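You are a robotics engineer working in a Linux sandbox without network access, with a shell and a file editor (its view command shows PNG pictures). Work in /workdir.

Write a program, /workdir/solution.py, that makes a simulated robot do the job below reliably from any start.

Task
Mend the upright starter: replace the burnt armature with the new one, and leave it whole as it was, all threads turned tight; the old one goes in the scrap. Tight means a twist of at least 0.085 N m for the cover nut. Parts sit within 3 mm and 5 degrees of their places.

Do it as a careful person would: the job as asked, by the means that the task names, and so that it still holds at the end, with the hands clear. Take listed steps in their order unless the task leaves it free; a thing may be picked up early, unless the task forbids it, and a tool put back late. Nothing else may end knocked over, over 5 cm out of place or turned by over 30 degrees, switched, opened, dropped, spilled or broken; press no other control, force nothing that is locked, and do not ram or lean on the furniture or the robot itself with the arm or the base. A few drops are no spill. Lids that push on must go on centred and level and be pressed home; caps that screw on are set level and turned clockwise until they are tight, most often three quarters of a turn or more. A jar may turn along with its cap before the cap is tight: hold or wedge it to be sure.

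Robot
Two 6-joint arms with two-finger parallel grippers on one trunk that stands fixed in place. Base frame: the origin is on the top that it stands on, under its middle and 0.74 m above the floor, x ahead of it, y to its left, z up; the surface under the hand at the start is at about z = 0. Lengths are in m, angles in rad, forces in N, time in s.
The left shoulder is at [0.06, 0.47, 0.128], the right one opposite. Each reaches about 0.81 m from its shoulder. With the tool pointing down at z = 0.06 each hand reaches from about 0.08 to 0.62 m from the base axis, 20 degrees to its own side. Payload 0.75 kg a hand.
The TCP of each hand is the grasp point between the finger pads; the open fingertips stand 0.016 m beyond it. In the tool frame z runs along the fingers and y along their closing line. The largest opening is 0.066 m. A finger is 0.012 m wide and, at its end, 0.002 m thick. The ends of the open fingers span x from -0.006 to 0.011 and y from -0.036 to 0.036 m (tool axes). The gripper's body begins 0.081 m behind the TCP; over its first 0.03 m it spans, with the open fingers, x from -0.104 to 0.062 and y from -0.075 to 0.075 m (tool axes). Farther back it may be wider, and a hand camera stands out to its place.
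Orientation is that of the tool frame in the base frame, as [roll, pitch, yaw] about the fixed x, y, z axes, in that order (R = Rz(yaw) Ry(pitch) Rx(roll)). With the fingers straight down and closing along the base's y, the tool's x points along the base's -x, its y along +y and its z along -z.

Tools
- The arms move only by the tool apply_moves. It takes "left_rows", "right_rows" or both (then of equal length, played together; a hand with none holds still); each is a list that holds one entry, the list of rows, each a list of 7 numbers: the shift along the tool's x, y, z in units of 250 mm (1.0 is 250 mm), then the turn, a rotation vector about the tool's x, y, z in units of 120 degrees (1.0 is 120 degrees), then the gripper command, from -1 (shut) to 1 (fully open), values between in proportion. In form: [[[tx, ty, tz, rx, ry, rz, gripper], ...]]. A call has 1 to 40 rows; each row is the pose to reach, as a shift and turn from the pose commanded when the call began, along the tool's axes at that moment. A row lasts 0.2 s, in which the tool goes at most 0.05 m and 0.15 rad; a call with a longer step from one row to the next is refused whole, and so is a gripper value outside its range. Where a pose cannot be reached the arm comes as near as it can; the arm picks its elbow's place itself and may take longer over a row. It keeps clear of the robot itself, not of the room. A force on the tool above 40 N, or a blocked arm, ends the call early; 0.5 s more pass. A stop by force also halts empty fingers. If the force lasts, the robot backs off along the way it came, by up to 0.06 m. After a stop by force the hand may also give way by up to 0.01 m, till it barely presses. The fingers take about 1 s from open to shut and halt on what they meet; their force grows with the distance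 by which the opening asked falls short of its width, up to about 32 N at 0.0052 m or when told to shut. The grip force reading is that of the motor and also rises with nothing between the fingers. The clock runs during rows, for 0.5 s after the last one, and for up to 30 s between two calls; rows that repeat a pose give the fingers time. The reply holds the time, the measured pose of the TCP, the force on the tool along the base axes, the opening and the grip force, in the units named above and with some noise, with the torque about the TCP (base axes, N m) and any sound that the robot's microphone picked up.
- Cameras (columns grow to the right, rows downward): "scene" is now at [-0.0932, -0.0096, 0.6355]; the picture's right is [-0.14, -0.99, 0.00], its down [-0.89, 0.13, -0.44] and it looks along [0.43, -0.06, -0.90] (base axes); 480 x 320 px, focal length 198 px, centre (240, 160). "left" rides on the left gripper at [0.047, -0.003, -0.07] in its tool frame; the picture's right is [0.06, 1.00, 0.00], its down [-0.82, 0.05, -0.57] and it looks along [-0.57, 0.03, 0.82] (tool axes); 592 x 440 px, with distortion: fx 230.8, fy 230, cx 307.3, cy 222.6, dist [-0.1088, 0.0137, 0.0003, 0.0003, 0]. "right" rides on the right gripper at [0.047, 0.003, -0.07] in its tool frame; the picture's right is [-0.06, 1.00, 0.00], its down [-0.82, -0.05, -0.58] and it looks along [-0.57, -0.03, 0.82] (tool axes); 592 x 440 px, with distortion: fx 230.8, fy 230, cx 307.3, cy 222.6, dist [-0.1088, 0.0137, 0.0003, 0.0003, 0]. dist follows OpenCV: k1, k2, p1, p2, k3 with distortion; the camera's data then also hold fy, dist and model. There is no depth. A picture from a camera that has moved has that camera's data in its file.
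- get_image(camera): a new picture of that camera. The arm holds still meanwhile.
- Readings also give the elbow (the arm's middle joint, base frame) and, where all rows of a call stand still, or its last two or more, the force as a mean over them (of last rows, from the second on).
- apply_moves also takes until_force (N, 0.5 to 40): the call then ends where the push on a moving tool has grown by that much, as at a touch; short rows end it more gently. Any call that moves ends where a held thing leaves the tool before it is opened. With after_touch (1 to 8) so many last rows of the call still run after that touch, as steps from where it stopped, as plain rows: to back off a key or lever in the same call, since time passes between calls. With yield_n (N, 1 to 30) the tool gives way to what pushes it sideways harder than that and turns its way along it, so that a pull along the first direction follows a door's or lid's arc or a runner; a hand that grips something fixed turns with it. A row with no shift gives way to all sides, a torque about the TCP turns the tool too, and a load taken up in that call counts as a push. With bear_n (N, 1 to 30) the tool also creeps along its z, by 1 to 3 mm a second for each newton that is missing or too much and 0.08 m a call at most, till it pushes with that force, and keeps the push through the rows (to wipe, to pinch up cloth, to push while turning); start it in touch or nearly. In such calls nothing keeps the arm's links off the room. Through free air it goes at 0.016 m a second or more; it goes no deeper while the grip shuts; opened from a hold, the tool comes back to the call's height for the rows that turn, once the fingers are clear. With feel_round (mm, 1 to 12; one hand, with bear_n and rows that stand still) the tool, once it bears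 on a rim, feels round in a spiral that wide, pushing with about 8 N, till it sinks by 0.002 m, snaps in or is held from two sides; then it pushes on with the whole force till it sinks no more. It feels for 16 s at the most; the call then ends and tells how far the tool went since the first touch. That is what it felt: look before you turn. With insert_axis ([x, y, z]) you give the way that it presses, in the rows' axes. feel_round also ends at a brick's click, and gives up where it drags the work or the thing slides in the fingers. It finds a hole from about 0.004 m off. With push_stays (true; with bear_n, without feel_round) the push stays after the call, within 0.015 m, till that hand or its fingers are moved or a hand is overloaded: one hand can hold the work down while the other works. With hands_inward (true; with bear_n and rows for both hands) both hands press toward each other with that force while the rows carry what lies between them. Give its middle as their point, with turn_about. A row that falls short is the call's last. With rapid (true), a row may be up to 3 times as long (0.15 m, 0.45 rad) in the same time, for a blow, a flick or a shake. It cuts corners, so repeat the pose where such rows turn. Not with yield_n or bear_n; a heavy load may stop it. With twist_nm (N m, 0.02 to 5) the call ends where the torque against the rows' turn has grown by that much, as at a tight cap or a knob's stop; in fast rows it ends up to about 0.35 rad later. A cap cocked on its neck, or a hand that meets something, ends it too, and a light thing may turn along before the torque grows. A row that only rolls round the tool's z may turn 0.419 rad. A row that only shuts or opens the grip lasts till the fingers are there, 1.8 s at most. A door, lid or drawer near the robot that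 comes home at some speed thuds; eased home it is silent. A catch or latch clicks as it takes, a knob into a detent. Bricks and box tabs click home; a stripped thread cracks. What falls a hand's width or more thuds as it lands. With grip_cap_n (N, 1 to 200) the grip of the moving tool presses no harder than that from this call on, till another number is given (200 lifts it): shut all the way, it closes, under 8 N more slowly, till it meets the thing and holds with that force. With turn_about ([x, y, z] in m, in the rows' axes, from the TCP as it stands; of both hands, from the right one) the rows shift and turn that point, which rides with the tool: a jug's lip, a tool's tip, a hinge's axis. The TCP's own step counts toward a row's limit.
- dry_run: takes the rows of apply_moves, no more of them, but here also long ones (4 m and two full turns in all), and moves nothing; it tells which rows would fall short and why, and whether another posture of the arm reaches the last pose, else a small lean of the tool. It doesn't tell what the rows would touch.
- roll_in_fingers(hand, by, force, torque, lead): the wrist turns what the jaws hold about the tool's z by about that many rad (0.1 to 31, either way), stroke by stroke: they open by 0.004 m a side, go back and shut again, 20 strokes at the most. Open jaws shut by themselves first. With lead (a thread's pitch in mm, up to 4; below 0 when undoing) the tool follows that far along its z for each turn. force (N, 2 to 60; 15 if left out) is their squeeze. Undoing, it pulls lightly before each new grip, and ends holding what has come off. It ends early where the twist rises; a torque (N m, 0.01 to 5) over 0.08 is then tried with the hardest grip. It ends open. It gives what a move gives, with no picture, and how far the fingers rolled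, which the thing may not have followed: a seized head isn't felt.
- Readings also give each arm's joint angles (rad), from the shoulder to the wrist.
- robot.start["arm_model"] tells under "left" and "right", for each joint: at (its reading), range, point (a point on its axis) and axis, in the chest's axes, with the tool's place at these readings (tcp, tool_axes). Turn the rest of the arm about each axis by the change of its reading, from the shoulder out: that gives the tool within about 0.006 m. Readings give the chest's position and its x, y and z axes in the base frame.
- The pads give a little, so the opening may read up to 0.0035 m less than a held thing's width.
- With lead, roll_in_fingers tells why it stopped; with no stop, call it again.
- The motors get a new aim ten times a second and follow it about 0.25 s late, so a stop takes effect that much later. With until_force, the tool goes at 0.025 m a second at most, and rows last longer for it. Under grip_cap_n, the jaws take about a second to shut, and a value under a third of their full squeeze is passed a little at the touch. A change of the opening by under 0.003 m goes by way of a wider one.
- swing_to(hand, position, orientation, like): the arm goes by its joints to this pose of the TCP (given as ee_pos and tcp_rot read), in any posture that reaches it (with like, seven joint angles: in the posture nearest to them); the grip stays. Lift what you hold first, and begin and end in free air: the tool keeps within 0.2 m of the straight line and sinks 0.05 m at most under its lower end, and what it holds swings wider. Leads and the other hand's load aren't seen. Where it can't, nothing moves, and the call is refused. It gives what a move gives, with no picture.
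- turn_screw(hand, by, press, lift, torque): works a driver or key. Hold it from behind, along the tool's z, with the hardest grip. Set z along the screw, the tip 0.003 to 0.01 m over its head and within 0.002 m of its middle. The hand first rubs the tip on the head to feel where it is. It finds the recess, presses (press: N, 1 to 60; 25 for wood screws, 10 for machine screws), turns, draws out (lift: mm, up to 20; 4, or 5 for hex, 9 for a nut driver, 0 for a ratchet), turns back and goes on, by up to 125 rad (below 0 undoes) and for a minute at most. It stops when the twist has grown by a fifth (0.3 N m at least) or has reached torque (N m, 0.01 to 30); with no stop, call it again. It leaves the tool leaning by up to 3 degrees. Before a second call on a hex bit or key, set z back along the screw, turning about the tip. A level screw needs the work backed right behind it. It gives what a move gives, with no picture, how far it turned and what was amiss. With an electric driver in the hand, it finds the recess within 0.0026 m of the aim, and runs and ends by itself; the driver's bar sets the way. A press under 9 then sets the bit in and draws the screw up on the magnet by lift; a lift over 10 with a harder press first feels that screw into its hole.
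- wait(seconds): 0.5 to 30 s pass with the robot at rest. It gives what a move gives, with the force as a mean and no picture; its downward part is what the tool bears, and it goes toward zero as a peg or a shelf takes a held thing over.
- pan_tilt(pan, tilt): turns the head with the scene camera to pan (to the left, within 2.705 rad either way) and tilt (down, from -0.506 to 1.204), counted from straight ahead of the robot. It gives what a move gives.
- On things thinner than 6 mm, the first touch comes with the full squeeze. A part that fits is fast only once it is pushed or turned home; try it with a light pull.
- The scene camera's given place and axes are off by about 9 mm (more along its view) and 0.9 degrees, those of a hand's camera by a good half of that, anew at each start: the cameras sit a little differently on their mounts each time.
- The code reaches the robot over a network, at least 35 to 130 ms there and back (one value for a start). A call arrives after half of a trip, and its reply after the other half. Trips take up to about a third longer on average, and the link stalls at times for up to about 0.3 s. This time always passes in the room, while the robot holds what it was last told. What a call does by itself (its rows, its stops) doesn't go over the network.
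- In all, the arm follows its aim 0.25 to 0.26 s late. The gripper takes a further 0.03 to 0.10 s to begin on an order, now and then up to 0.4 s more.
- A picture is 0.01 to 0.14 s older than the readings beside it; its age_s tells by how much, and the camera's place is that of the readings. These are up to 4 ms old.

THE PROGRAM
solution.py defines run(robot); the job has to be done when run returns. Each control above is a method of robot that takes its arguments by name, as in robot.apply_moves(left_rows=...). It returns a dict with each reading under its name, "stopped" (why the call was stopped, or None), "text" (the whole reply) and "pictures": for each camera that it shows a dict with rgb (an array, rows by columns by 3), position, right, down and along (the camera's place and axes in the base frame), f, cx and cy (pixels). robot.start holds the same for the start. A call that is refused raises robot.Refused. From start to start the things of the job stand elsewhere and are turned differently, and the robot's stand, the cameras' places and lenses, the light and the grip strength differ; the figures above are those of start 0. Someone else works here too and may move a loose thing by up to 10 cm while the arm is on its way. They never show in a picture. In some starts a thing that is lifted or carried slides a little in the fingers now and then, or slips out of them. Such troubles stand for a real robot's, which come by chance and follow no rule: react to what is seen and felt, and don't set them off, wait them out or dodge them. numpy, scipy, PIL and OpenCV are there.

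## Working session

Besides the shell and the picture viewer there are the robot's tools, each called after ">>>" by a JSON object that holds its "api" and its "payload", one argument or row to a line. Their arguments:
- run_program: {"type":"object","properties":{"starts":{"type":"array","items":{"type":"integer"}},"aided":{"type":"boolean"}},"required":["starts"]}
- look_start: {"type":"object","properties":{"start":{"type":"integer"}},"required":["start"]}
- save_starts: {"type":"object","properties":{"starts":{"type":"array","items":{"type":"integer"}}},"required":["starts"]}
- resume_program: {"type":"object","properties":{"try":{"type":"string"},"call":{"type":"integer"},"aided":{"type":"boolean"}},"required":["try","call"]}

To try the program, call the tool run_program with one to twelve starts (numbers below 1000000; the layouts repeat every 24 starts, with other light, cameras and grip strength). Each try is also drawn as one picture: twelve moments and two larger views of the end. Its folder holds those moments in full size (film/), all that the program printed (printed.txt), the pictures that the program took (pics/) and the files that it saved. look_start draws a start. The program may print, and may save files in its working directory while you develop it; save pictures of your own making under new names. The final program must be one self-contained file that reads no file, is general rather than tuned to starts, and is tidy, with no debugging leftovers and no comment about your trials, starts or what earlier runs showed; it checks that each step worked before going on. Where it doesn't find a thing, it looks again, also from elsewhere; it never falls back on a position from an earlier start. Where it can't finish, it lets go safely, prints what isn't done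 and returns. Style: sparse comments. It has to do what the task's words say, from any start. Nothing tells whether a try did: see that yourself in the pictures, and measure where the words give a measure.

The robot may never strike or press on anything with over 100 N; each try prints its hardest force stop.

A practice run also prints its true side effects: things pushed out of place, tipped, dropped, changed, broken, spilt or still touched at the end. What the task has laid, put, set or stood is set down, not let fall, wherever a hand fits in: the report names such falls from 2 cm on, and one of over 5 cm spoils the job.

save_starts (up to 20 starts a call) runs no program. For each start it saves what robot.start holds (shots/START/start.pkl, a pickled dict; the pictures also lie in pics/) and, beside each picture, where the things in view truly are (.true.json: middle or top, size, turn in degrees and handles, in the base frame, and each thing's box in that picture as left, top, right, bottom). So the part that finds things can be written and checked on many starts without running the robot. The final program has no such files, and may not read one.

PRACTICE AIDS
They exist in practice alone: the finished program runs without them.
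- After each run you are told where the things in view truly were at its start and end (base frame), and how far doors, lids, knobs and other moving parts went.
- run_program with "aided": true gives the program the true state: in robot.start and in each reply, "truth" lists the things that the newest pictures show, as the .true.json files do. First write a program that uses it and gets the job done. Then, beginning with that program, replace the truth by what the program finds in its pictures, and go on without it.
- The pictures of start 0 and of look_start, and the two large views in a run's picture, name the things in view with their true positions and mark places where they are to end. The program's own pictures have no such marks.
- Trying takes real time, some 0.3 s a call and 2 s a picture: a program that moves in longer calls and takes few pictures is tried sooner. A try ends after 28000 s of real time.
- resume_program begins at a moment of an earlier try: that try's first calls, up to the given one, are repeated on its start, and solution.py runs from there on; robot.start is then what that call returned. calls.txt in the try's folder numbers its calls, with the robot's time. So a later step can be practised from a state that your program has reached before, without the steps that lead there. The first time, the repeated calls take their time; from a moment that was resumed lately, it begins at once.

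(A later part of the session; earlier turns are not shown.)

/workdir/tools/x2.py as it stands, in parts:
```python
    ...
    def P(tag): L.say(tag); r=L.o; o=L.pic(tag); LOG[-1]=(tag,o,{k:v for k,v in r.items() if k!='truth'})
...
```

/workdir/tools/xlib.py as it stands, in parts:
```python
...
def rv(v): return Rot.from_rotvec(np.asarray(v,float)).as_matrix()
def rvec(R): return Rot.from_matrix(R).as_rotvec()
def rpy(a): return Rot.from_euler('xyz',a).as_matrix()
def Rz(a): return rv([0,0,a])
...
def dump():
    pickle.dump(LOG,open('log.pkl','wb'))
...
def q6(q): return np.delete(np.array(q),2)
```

View /workdir/tmp/a.png

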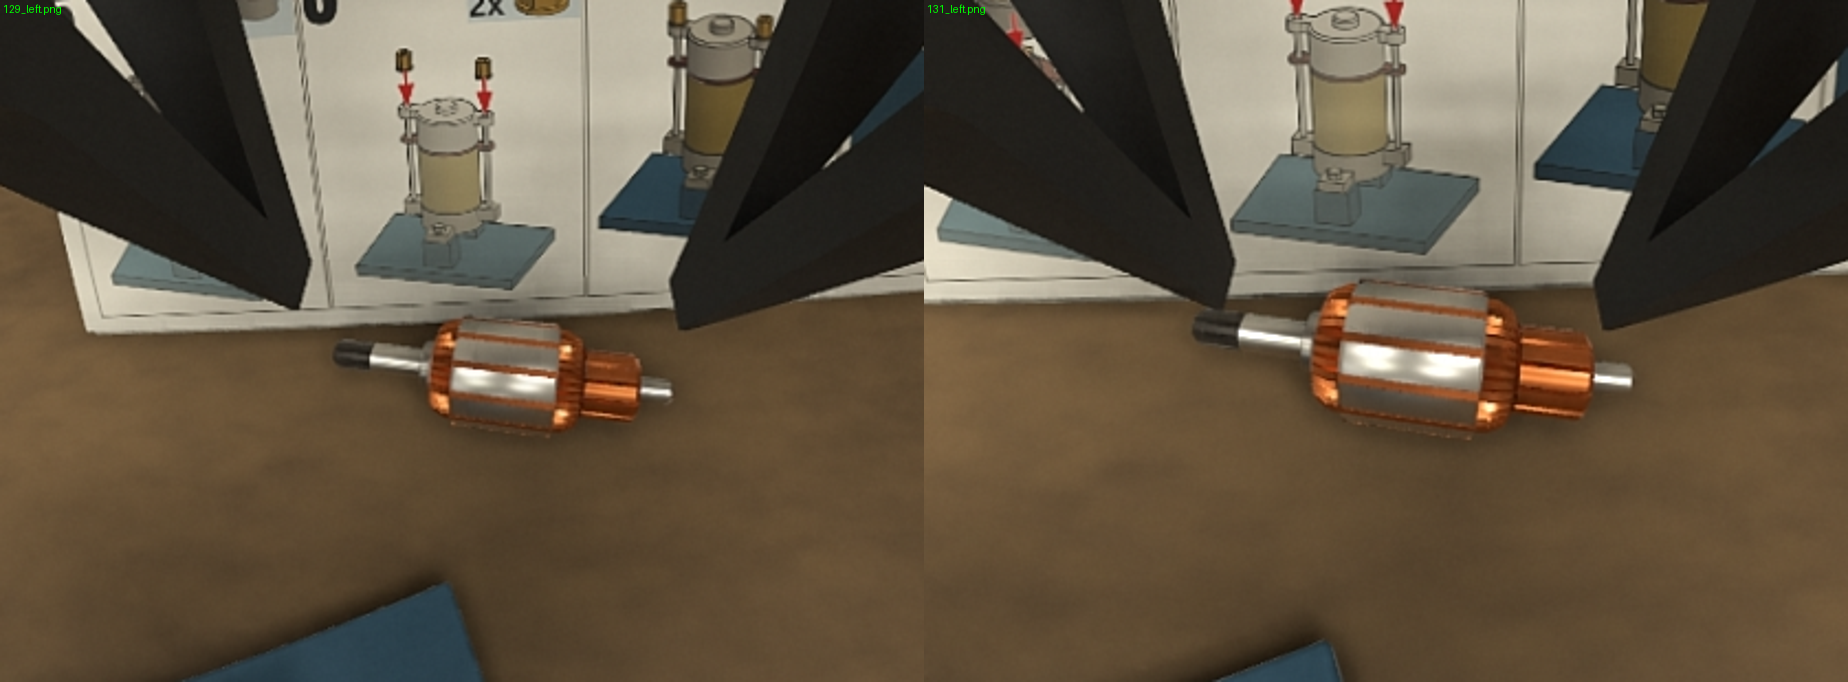

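```bash
cd /workdir; cat > tools/v0.py <<'E'
import sys; sys.path.insert(0,'/workdir/tools')
from xlib import *
from scipy.optimize import least_squares
from scipy.ndimage import map_coordinates, gaussian_filter
def proj(c,P):
    x=P[...,0]/P[...,2]; y=P[...,1]/P[...,2]; r=x*x+y*y
    k1,k2,p1,p2,k3=c.get('dist',np.zeros(5))
    d=1+r*(k1+r*(k2+r*k3))
    return np.stack([c['f']*(x*d+2*p1*x*y+p2*(r+2*x*x))+c['cx'],c.get('fy',c['f'])*(y*d+p1*(r+2*y*y)+2*p2*x*y)+c['cy']],-1)
def campose(c):
    R=np.array([c['right'],c['down'],c['along']]).T; u,_,v=np.linalg.svd(R); return u@v,np.array(c['position'])
def feat(rgb):
    f=np.log(rgb.astype(np.float32)+12)
    return f
def load(run,name='log.pkl'): return pickle.load(open(f'/workdir/runs/{run}/{name}','rb'))
def crop(rgb,box,s):
    x0,y0,x1,y1=box; return cv2.resize(rgb[y0:y1,x0:x1],None,fx=s,fy=s,interpolation=cv2.INTER_CUBIC)
def dots(im,uv,box,s,col):
    for u,v in uv:
        cv2.circle(im,(int(((u-box[0]+.5)*s-.5)*16),int(((v-box[1]+.5)*s-.5)*16)),12,col,-1,cv2.LINE_AA,4)
def tile(ims,cols,fn,rot=True):
    if rot: ims=[np.ascontiguousarray(i[::-1,::-1]) for i in ims]
    h=max(i.shape[0] for i in ims); w=max(i.shape[1] for i in ims); rows=(len(ims)+cols-1)//cols
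    W=np.zeros((rows*h,cols*w,3),np.uint8)
    for k,i in enumerate(ims): W[k//cols*h:k//cols*h+i.shape[0],k%cols*w:k%cols*w+i.shape[1]]=i
    cv2.imwrite(fn,W[...,::-1])
E
python3 - <<'E'
import sys; sys.path.insert(0,'/workdir/tools')
from v0 import *
L=load('004_start0')
for s in range(24):
    st=pickle.load(open(f'/workdir/shots/{s}/start.pkl','rb'))
    print(s,[(c['f'],c.get('fy'),c['cx'],c['cy']) for c in st['pictures'].values()])
c=L[11][1]['pictures']['left']
tile([crop(c['rgb'],(210,170,410,390),8)],1,'/workdir/tmp/a.png')
E
```

```text
0 [(198.4, None, 240.0, 160.0), (230.8, 230.0, 307.3, 222.6), (230.8, 230.0, 307.3, 222.6)]
1 [(225.6, None, 240.0, 160.0), (230.8, 230.0, 307.3, 222.6), (230.8, 230.0, 307.3, 222.6)]
2 [(243.4, None, 240.0, 160.0), (230.8, 230.0, 307.3, 222.6), (230.8, 230.0, 307.3, 222.6)]
3 [(189.2, None, 240.0, 160.0), (230.8, 230.0, 307.3, 222.6), (230.8, 230.0, 307.3, 222.6)]
4 [(243.0, None, 240.0, 160.0), (230.8, 230.0, 307.3, 222.6), (230.8, 230.0, 307.3, 222.6)]
5 [(180.0, None, 240.0, 160.0), (230.8, 230.0, 307.3, 222.6), (230.8, 230.0, 307.3, 222.6)]
6 [(240.9, None, 240.0, 160.0), (230.8, 230.0, 307.3, 222.6), (230.8, 230.0, 307.3, 222.6)]
7 [(190.8, None, 240.0, 160.0), (230.8, 230.0, 307.3, 222.6), (230.8, 230.0, 307.3, 222.6)]
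8 [(225.8, None, 240.0, 160.0), (230.8, 230.0, 307.3, 222.6), (230.8, 230.0, 307.3, 222.6)]
9 [(209.0, None, 240.0, 160.0), (230.8, 230.0, 307.3, 222.6), (230.8, 230.0, 307.3, 222.6)]
10 [(243.3, None, 240.0, 160.0), (230.8, 230.0, 307.3, 222.6), (230.8, 230.0, 307.3, 222.6)]
11 [(199.4, None, 240.0, 160.0), (230.8, 230.0, 307.3, 222.6), (230.8, 230.0, 307.3, 222.6)]
12 [(229.1, None, 240.0, 160.0), (230.8, 230.0, 307.3, 222.6), (230.8, 230.0, 307.3, 222.6)]
13 [(209.1, None, 240.0, 160.0), (230.8, 230.0, 307.3, 222.6), (230.8, 230.0, 307.3, 222.6)]
14 [(220.1, None, 240.0, 160.0), (230.8, 230.0, 307.3, 222.6), (230.8, 230.0, 307.3, 222.6)]
15 [(223.5, None, 240.0, 160.0), (230.8, 230.0, 307.3, 222.6), (230.8, 230.0, 307.3, 222.6)]
16 [(210.1, None, 240.0, 160.0), (230.8, 230.0, 307.3, 222.6), (230.8, 230.0, 307.3, 222.6)]
17 [(195.6, None, 240.0, 160.0), (230.8, 230.0, 307.3, 222.6), (230.8, 230.0, 307.3, 222.6)]
18 [(247.0, None, 240.0, 160.0), (230.8, 230.0, 307.3, 222.6), (230.8, 230.0, 307.3, 222.6)]
19 [(231.6, None, 240.0, 160.0), (230.8, 230.0, 307.3, 222.6), (230.8, 230.0, 307.3, 222.6)]
20 [(236.7, None, 240.0, 160.0), (230.8, 230.0, 307.3, 222.6), (230.8, 230.0, 307.3, 222.6)]
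21 [(190.3, None, 240.0, 160.0), (230.8, 230.0, 307.3, 222.6), (230.8, 230.0, 307.3, 222.6)]
22 [(240.7, None, 240.0, 160.0), (230.8, 230.0, 307.3, 222.6), (230.8, 230.0, 307.3, 222.6)]
23 [(198.3, None, 240.0, 160.0), (230.8, 230.0, 307.3, 222.6), (230.8, 230.0, 307.3, 222.6)]
```

View /workdir/tmp/a.png

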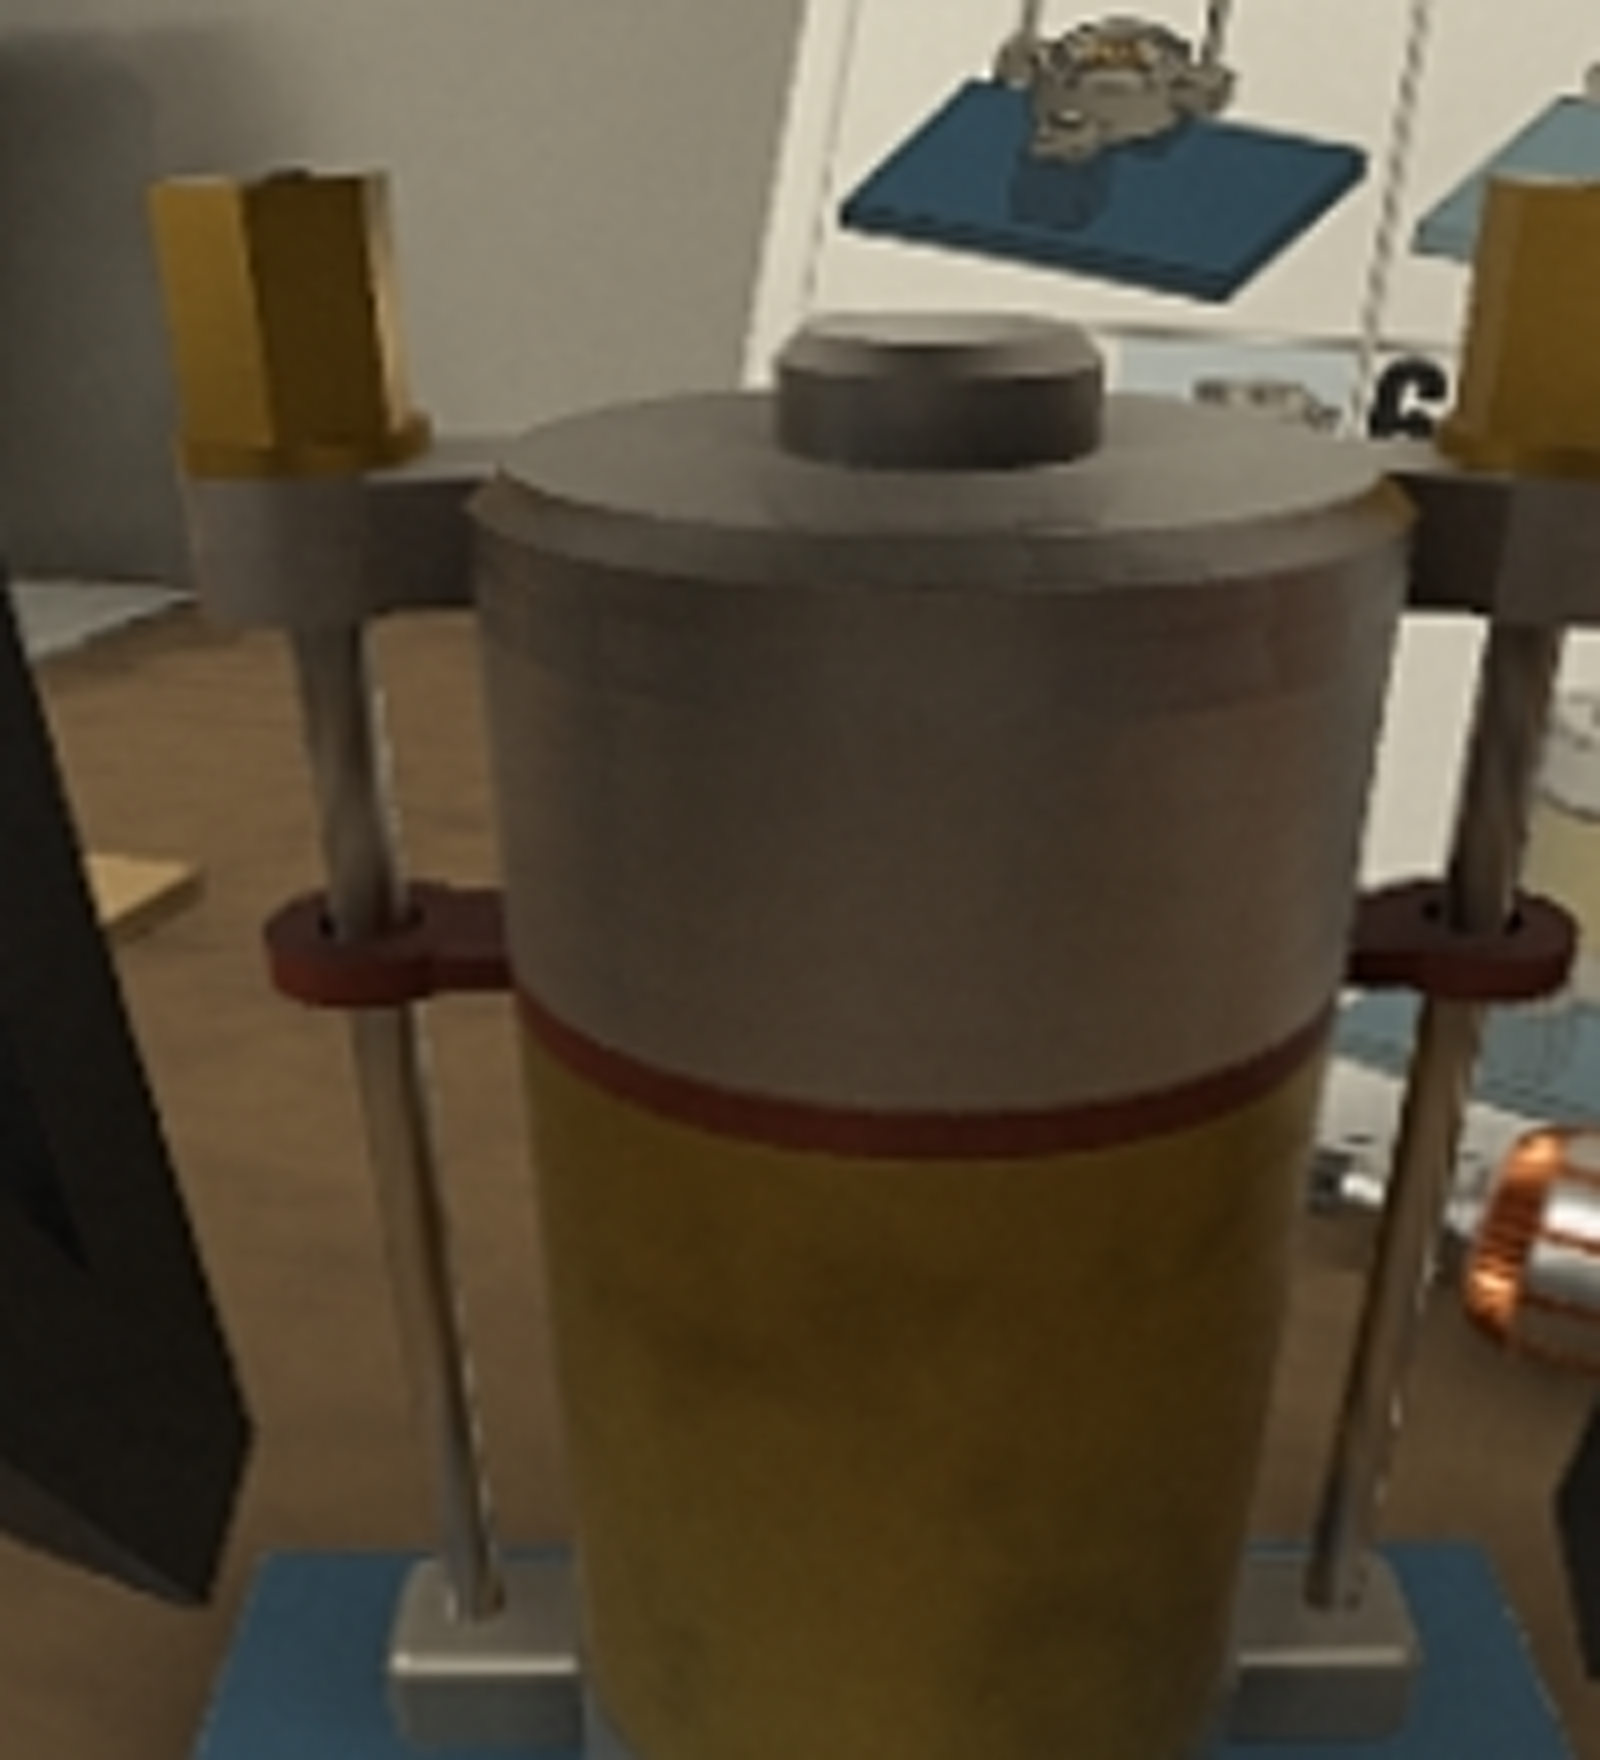

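```bash
cd /workdir; cat > tools/v1.py <<'E'
import sys; sys.path.insert(0,'/workdir/tools')
from v0 import *
# offline parametric fitter: models are functions of a parameter dict
class M:
    def __init__(s): s.sol=[]; s.ed=[]
    def cyl(s,x,y,r,z0,z1,r1=None,top=1,bot=1,side=1,solid=1,name='',n=None):
        r1=r if r1 is None else r1
        if solid:
            a=np.arange(24)*np.pi/12; k=(r-r1)/(z1-z0)
            N=np.c_[np.cos(a),np.sin(a),np.full(24,k)]; d=N@[x,y,z0]+r-0.0003
            s.sol.append((np.vstack([N,[0,0,1],[0,0,-1]]),np.r_[d,z1-0.0002,-z0-0.0002]))
        n=n or (60 if r>0.015 else 24)
        if top: s.ed.append(('c',name,(x,y,z1,r1),n))
        if bot: s.ed.append(('c',name,(x,y,z0,r),n))
        if side: s.ed.append(('s',name,(x,y,z0,z1,r),side if side>1 else 6))
    def circ(s,x,y,z,r,name='',n=24): s.ed.append(('c',name,(x,y,z,r),n))
    def prism(s,poly,z0,z1,top=1,bot=1,side=1,name='',n=6):
        poly=np.array(poly,float); e=np.roll(poly,-1,0)-poly; N=np.c_[e[:,1],-e[:,0],0*e[:,0]]; N/=np.linalg.norm(N,axis=1)[:,None]
        s.sol.append((np.vstack([N,[0,0,1],[0,0,-1]]),np.r_[(N[:,:2]*poly).sum(1)-0.0002,z1-0.0002,-z0-0.0002]))
        for a,b in zip(poly,np.roll(poly,-1,0)):
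            if top: s.ed.append(('l',name,(np.r_[a,z1],np.r_[b,z1]),n))
            if bot: s.ed.append(('l',name,(np.r_[a,z0],np.r_[b,z0]),n))
            if side: s.ed.append(('l',name,(np.r_[a,z0],np.r_[a,z1]),3))
    def box(s,x0,x1,y0,y1,z0,z1,**k):
        x0,x1=sorted([x0,x1]); y0,y1=sorted([y0,y1]); s.prism([(x0,y0),(x1,y0),(x1,y1),(x0,y1)],z0,z1,**k)
    def pts(s,eye):
        P=[];T=[];nm=[]
        for k,name,g,n in s.ed:
            if k=='c':
                a=(np.arange(n)+.5)*2*np.pi/n; P.append(np.c_[g[0]+g[3]*np.cos(a),g[1]+g[3]*np.sin(a),np.full(n,g[2])]); T.append(np.c_[-np.sin(a),np.cos(a),0*a])
            elif k=='l':
                t=((np.arange(n)+1)/(n+1))[:,None]; P.append(g[0]+t*(g[1]-g[0])); T.append(np.tile((g[1]-g[0])/np.linalg.norm(g[1]-g[0]),(n,1)))
            else:
                d=eye[:2]-g[:2]; D=np.hypot(*d); b=np.arctan2(d[1],d[0]); h=np.arccos(min(g[4]/D,1)); z=g[2]+(g[3]-g[2])*(np.arange(n)+1)/(n+1)
                for a in (b-h,b+h): P.append(np.c_[np.full(n,g[0]+g[4]*np.cos(a)),np.full(n,g[1]+g[4]*np.sin(a)),z]); T.append(np.tile([0,0,1.],(n,1)))
                n*=2
            nm+=[name]*n
        return np.vstack(P),np.vstack(T),np.array(nm)
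    def vis(s,eye,P):
        ok=np.ones(len(P),bool); D=P-eye
        for N,d in s.sol:
            den=D@N.T; num=d-N@eye
            with np.errstate(all='ignore'): t=num/den
            lo=np.where(den<0,t,0).max(1); hi=np.where(den>0,t,1).min(1)
            ok&=~(lo<np.minimum(hi,1))
        return ok
def ycc(rgb):
    f=rgb.astype(np.float32); R,G,B=f[...,0],f[...,1],f[...,2]
    return np.stack([.3*R+.59*G+.11*B,1.0*(B-R),1.0*(G-.5*(R+B))],-1)
def search(c,uv,nrm,w,blue=None):
    if 'F' not in c: c['F']=cv2.GaussianBlur(ycc(c['rgb']),(0,0),0.6)
    s=np.arange(-w-1,w+1.01,.5); tg=np.c_[-nrm[:,1],nrm[:,0]]
    pr=0
    for k in (-1,0,1):
        Q=(uv+k*tg)[:,None]+s[None,:,None]*nrm[:,None]
        pr=pr+cv2.remap(c['F'],Q[...,0].astype(np.float32),Q[...,1].astype(np.float32),cv2.INTER_CUBIC,borderMode=cv2.BORDER_REPLICATE)/3
    g=pr[:,2:]-pr[:,:-2]; m=np.linalg.norm(g,axis=2)
    if blue is not None: m=np.where(blue[:,None],np.abs(g[...,1]),m)
    s=s[1:-1]; pk=np.zeros_like(m); pk[:,1:-1]=np.where((m[:,1:-1]>=m[:,2:])&(m[:,1:-1]>m[:,:-2]),m[:,1:-1],0)
    i=np.clip((pk*np.exp(-(s/w)**2)).argmax(1),1,len(s)-2); r=np.arange(len(i))
    a,b,cc=m[r,i-1],m[r,i],m[r,i+1]; off=s[i]+.25*(a-cc)/np.minimum(a-2*b+cc,-1e-6)
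    return off,pk[r,i]
def fingermask(c):
    if 'fm' not in c:
        g=cv2.GaussianBlur(c['rgb'],(0,0),1.5).astype(int); m=((g.max(2)<60)&(g.max(2)-g.min(2)<12)).astype(np.uint8)
        m=cv2.morphologyEx(m,cv2.MORPH_OPEN,np.ones((5,5),np.uint8))
        n,l,st,_=cv2.connectedComponentsWithStats(m); m=np.isin(l,[i for i in range(1,n) if st[i,4]>4000]).astype(np.uint8)
        c['fm']=cv2.dilate(m,np.ones((9,9),np.uint8))>0
    return c['fm']
def match(c,m,R,t,w,only=None):
    # R,t: part -> camera
    eye=-R.T@t; P,T,nm=m.pts(eye); Pc=P@R.T+t; uv=proj(c,Pc); d=proj(c,Pc+1e-4*T@R.T)-uv; L=np.linalg.norm(d,axis=1); nrm=np.c_[d[:,1],-d[:,0]]/L[:,None]
    H,W=c['rgb'].shape[:2]
    ok=m.vis(eye,P)&(Pc[:,2]>0.02)&(uv[:,0]>4)&(uv[:,0]<W-5)&(uv[:,1]>4)&(uv[:,1]<H-5)&(L>0.2*1e-4*c['f']/Pc[:,2])
    ui=np.clip(uv.round().astype(int),0,[W-1,H-1]); ok&=~fingermask(c)[ui[:,1],ui[:,0]]
    if only is not None: ok&=np.isin(nm,only)
    idx=np.where(ok)[0]; off,st=search(c,uv[idx],nrm[idx],w,nm[idx]=='plate')
    g=st>4
    return idx[g],(uv[idx]+off[:,None]*nrm[idx])[g],nrm[idx][g],np.minimum(st[g]/12,1),uv[idx]
def fitpose(c,m,R,t,ws,only=None):
    for w in ws:
        idx,z,n,wt,_=match(c,m,R,t,w,only); P=m.pts(-R.T@t)[0][idx]
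        def f(x): return wt*((proj(c,(P@R.T+t)@rv(x[:3]).T+x[3:]*.1)-z)*n).sum(1)
        x=least_squares(lambda x:np.r_[f(x),x*3],np.zeros(6),loss='cauchy',f_scale=max(.4,w/6)).x
        R,t=rv(x[:3])@R,rv(x[:3])@t+x[3:]*.1
    return R,t,f(x)
def bundle(views,model,G,free,ws=(2,2,1.5,1.5)):
    from scipy.sparse import lil_matrix
    for w in ws:
        m=model(G); Ms=[match(c,m,R,t,w) for c,R,t in views]; nv=len(views)
        def f(x):
            g=dict(G); g.update({k:G[k]+x[i] for i,k in enumerate(free)}); m=model(g); out=[]
            for j,((c,R,t),(idx,z,n,wt,_)) in enumerate(zip(views,Ms)):
                y=x[len(free)+6*j:][:6]*1e-3; P=m.pts(-R.T@t)[0][idx]
                out.append(wt*((proj(c,(P@R.T+t)@rv(y[:3]*5).T+y[3:])-z)*n).sum(1))
            return np.r_[np.concatenate(out),x[:len(free)]*.3]
        x=np.zeros(len(free)+6*nv); r0=f(x); J=np.zeros((len(r0),len(x))); ends=np.cumsum([0]+[len(a[0]) for a in Ms])
        for i in range(len(free)): e=x.copy(); e[i]=.01; J[:,i]=(f(e)-r0)/.01
        for k in range(6):
            e=x.copy(); e[len(free)+k::6]=.01; d=(f(e)-r0)/.01
            for j in range(nv): J[ends[j]:ends[j+1],len(free)+6*j+k]=d[ends[j]:ends[j+1]]
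        for it in range(15):
            r=r0+J@x; W=1/(1+(r/.35)**2); W[-len(free):]=1; H=J.T@(W[:,None]*J)+1e-4*np.eye(len(x)); x=-np.linalg.solve(H,J.T@(W*r0))
        G=dict(G); G.update({k:G[k]+x[i] for i,k in enumerate(free)})
        for j,(c,R,t) in enumerate(views):
            y=x[len(free)+6*j:][:6]*1e-3; views[j]=(c,rv(y[:3]*5)@R,rv(y[:3]*5)@t+y[3:])
        print('w',w,'n',len(r),'med',np.median(np.abs(r)))
    sd=np.sqrt(np.diag(np.linalg.inv(H)))*.35
    print({k:(round(G[k],2),round(sd[i],2)) for i,k in enumerate(free)})
    return G,views
def show(c,m,R,t,box,s,w=1.5):
    im=crop(c['rgb'],box,s); idx,z,n,wt,uv=match(c,m,R,t,w); dots(im,uv,box,s,(0,255,0)); return im
E
cat > tools/g1.py <<'E'
from v1 import *
G=dict(px=75,py=58,pz=8,can=26,hz=58,stud=2.5,sx=35,bz0=114,bz1=117,cz=145,cch=2,cchr=2,boss=9,bossz=151,bch=1.5,ear=7,earz=137,eye=7,hole=3.5,nut=6,nutz=159,nuth=2.8,fl=7,flz=146.5,
 a0=0,a1=0,fw=9,fy=50,fz0=34,fz1=44,pw=11,poy=51,sw=7,sbx=42,sz0=44,sz1=54,h0=40,bolty=40,arm=5,armb=5)
def model(G):
    g=type('g',(),{k:v/1000 for k,v in G.items()}); m=M()
    m.box(-g.px,g.px,-g.py,g.py,0,g.pz,top=0,bot=0,side=0)
    m.box(-g.px,g.px,-g.py,g.py,0,g.pz,top=1,bot=1,side=0,name='plate',n=20)
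    m.cyl(0,0,g.can,g.hz,g.bz0,name='can',side=10); m.cyl(0,0,g.can,g.h0,g.hz,top=0,name='ring')
    m.cyl(0,0,g.can,g.bz0,g.bz1,bot=0,side=0,name='bp'); m.cyl(0,0,g.can,g.bz1,g.cz-g.cch,bot=0,name='cov')
    m.cyl(0,0,g.can,g.cz-g.cch,g.cz,r1=g.can-g.cchr,bot=0,side=0,name='cov')
    m.cyl(0,0,g.boss,g.cz,g.bossz-g.bch,side=2,name='boss'); m.cyl(0,0,g.boss,g.bossz-g.bch,g.bossz,r1=g.boss-g.bch,bot=0,side=0,name='boss')
    for s,a in ((1,G['a0']),(-1,G['a1'])):
        x=s*g.sx
        m.cyl(x,0,g.stud,g.sz1,0.157,top=0,bot=0,side=14,name='stud')
        m.cyl(x,0,g.ear,g.earz,g.cz,top=0,side=2,name='ear'); m.cyl(x,0,g.eye,g.bz0,g.bz1,side=0,name='eye'); m.circ(x,0,g.bz1,g.hole,name='hole',n=12)
        m.box(s*0.024,x-s*.004,-g.arm,g.arm,g.earz,g.cz,side=0,n=2,name='arm'); m.box(s*0.024,x-s*.004,-g.armb,g.armb,g.bz0,g.bz1,side=0,n=2,name='armb')
        m.cyl(x,0,g.fl,g.cz,g.flz,side=0,name='fl')
        m.circ(x,0,g.nutz,g.nuth,name='nuth',n=12); m.cyl(x,0,g.nut,g.flz,g.nutz,top=0,bot=0,side=0)
        m.box(-g.fw,g.fw,s*0.02,s*g.fy,g.fz0,g.fz1,name='foot',n=4); m.box(-g.pw,g.pw,s*0.029,s*g.poy,g.pz,g.fz0,name='post',n=4)
        m.box(s*0.02,s*g.sbx,-g.sw,g.sw,g.sz0,g.sz1,name='sb',n=4)
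    return m
if __name__=='__main__':
    L=load('004_start0'); Rs=Rz(np.radians(-69)); ts=np.array([.208,.123,0]); V=[]; m=model(G); ims=[]
    for tag,o,r in L[:16]:
        c=o['pictures']['left']; Rc,tc=campose(c); R=Rc.T@Rs; t=Rc.T@(ts-tc)
        R,t,e=fitpose(c,m,R,t,(30,20,12,6,3),only=['plate'])
        R,t,e=fitpose(c,m,R,t,(6,4,3,2)); V.append((c,R,t)); print(np.median(np.abs(e)),len(e))
    free=[k for k in G if k not in('px','py','a0','a1','nut')]
    G,V=bundle(V,model,G,free,ws=(4,3,3,2,2,1.5,1.5)); m=model(G)
    pickle.dump((G,[(R,t) for c,R,t in V]),open('/workdir/tmp/g1.pkl','wb'))
    tile([show(V[j][0],m,*V[j][1:],(170,20,430,390),2.4) for j in (1,3,5,10,11,13)],3,'/workdir/tmp/a.png')
    for (tag,o,r),(c,R,t) in zip(L,V):
        Rc,tc=campose(c); Rt=Rs@R.T; tt=ts-Rt@t; Rk=rpy(r['left_tcp_rot'])
        print(np.degrees(rvec(Rt@Rc.T)).round(2),((tt-tc)*1000).round(1),'tool frame',np.degrees(Rk.T@rvec(Rt@Rc.T)).round(2),(Rk.T@(tt-tc)*1000).round(1),q6(r['left_joint angles']))
E
cd tools; time python3 g1.py
```

```text
0.29051805074338 492
0.5797217266932333 228
0.518420569119678 179
0.4674252825131726 153
0.25717849610516186 473
0.22224736398171413 452
0.21738570838088703 457
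0.5548122461013033 154
0.25499412257998855 512
0.23246942510957985 489
0.30162900855240854 610
0.3746887048366778 564
0.632281716418801 444
0.543879514199374 354
0.24502737535806884 545
0.48921999704948127 332
w 4 n 7201 med 0.3243141047831057
w 3 n 6980 med 0.25524832158470045
w 3 n 6952 med 0.2300981215517879
w 2 n 6680 med 0.1826721224483973
w 2 n 6659 med 0.17800054096080076
w 1.5 n 6425 med 0.16429783385661467
w 1.5 n 6434 med 0.16384258775207422
{'pz': (np.float64(6.59), np.float64(0.17)), 'can': (np.float64(25.96), np.float64(0.01)), 'hz': (np.float64(53.53), np.float64(0.15)), 'stud': (np.float64(2.24), np.float64(0.02)), 'sx': (np.float64(34.99), np.float64(0.02)), 'bz0': (np.float64(109.9), np.float64(0.16)), 'bz1': (np.float64(112.8), np.float64(0.16)), 'cz': (np.float64(140.79), np.float64(0.17)), 'cch': (np.float64(2.0), np.float64(0.02)), 'cchr': (np.float64(1.99), np.float64(0.02)), 'boss': (np.float64(8.95), np.float64(0.01)), 'bossz': (np.float64(146.86), np.float64(0.17)), 'bch': (np.float64(1.54), np.float64(0.02)), 'ear': (np.float64(6.94), np.float64(0.02)), 'earz': (np.float64(132.89), np.float64(0.17)), 'eye': (np.float64(6.79), np.float64(0.02)), 'hole': (np.float64(3.15), np.float64(0.03)), 'nutz': (np.float64(154.71), np.float64(0.17)), 'nuth': (np.float64(2.71), np.float64(0.02)), 'fl': (np.float64(7.0), np.float64(0.01)), 'flz': (np.float64(142.11), np.float64(0.17)), 'fw': (np.float64(9.69), np.float64(0.03)), 'fy': (np.float64(50.49), np.float64(0.07)), 'fz0': (np.float64(30.64), np.float64(0.19)), 'fz1': (np.float64(40.59), np.float64(0.16)), 'pw': (np.float64(8.41), np.float64(0.09)), 'poy': (np.float64(51.21), np.float64(0.14)), 'sw': (np.float64(6.43), np.float64(0.04)), 'sbx': (np.float64(41.51), np.float64(0.04)), 'sz0': (np.float64(42.96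), np.float64(0.17)), 'sz1': (np.float64(52.17), np.float64(0.16)), 'h0': (np.float64(31.91), np.float64(0.16)), 'bolty': (np.float64(40.0), np.float64(1.17)), 'arm': (np.float64(5.53), np.float64(0.03)), 'armb': (np.float64(4.88), np.float64(0.05))}
[ 2.54 -0.34 -1.39] [  5.7  10.4 -10.8] tool frame [-2.24 -1.24  1.4 ] [-9.   7.6 10.8] [ 1.169  0.068  1.485 -0.003  1.588  1.541]
[ 5.96 -0.05 -1.88] [  6.7  -5.1 -11.5] tool frame [-5.52 -2.2   1.92] [-4.3 -7.1 11.6] [ 1.169  0.068  1.625 -0.003  1.442  1.539]
[18.31 -2.46 -3.24] [ -5.8 -69.4 -30.9] tool frame [-8.99 16.15  3.19] [-62.9 -30.8  30. ] [ 1.169  0.068  1.497 -0.003  1.59  -0.03 ]
[11.98 10.58 -0.1 ] [ 57.  -32.1 -25.2] tool frame [ 5.52 15.    0.12] [-50.4  41.5  25.6] [ 1.169  0.068  1.621 -0.003  1.447 -0.033]
[ 2.36 -0.06 -1.28] [10.4  9.7 -9.1] tool frame [-2.18  0.9   1.27] [-5.5 12.9  9.2] [ 1.169  0.066  1.496 -0.003  1.595  0.742]
[ 2.38 -0.08 -1.53] [10.2  9.4 -9. ] tool frame [-2.2   0.9   1.54] [-5.4 12.7  9.1] [ 1.169  0.068  1.618 -0.003  1.452  0.744]
[ 2.79 -0.35 -1.35] [  2.5   8.  -12.1] tool frame [-0.83 -2.69  1.36] [-8.2  1.  12.2] [ 1.169  0.066  1.494 -0.005  1.585  2.309]
[12.49  8.52 -3.88] [ 44.3 -46.8 -14.1] tool frame [-12.92  -7.82   3.94] [ 24.3 -59.6  14.6] [ 1.169  0.066  1.623 -0.005  1.447  2.313]
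[ 3.02 -0.14 -1.23] [  1.7   3.8 -12. ] tool frame [ 1.08 -2.82  1.23] [-3.  -2.7 12. ] [ 1.169  0.066  1.497 -0.005  1.588  3.056]
[ 3.02 -0.18 -1.44] [  1.2   3.4 -12.3] tool frame [ 1.11 -2.8   1.46] [-2.9 -2.1 12.3] [ 1.168  0.066  1.625 -0.005  1.442  3.058]
[ 2.41 -1.26 -1.06] [10.  10.5 -8.9] tool frame [-1.48 -1.96  1.58] [-9.7  6.8 12.3] [ 1.473  0.12   1.696 -0.298  1.395  1.861]
[ 2.44 -1.28 -1.2 ] [10.  10.1 -9.2] tool frame [-1.45 -1.99  1.72] [-9.5  6.4 12.5] [ 1.471  0.161  1.782 -0.307  1.274  1.899]
[ 2.3  -1.03 -1.17] [14.5  8.2 -9.2] tool frame [-2.05  0.11  1.88] [-6.1 13.9 11.5] [ 1.433 -0.162  2.035 -0.278  1.105  1.073]
[ 2.35 -0.99 -1.41] [14.5  7.9 -9.1] tool frame [-2.    0.17  2.11] [-6.2 13.6 11.5] [ 1.431 -0.11   2.117 -0.302  0.976  1.115]
[ 2.49  0.12 -2.03] [13.1  3.5 -9.7] tool frame [-0.01  2.39  2.14] [ 2.2 13.5  9.6] [ 1.133 -0.29   2.159  0.038  0.965 -0.134]
[ 2.48  0.24 -2.19] [12.7  3.2 -9.8] tool frame [0.13 2.42 2.27] [ 2.  13.   9.7] [ 1.131 -0.236  2.248  0.044  0.82  -0.143]
real	0m35.658s
user	0m36.917s
sys	0m0.276s
```

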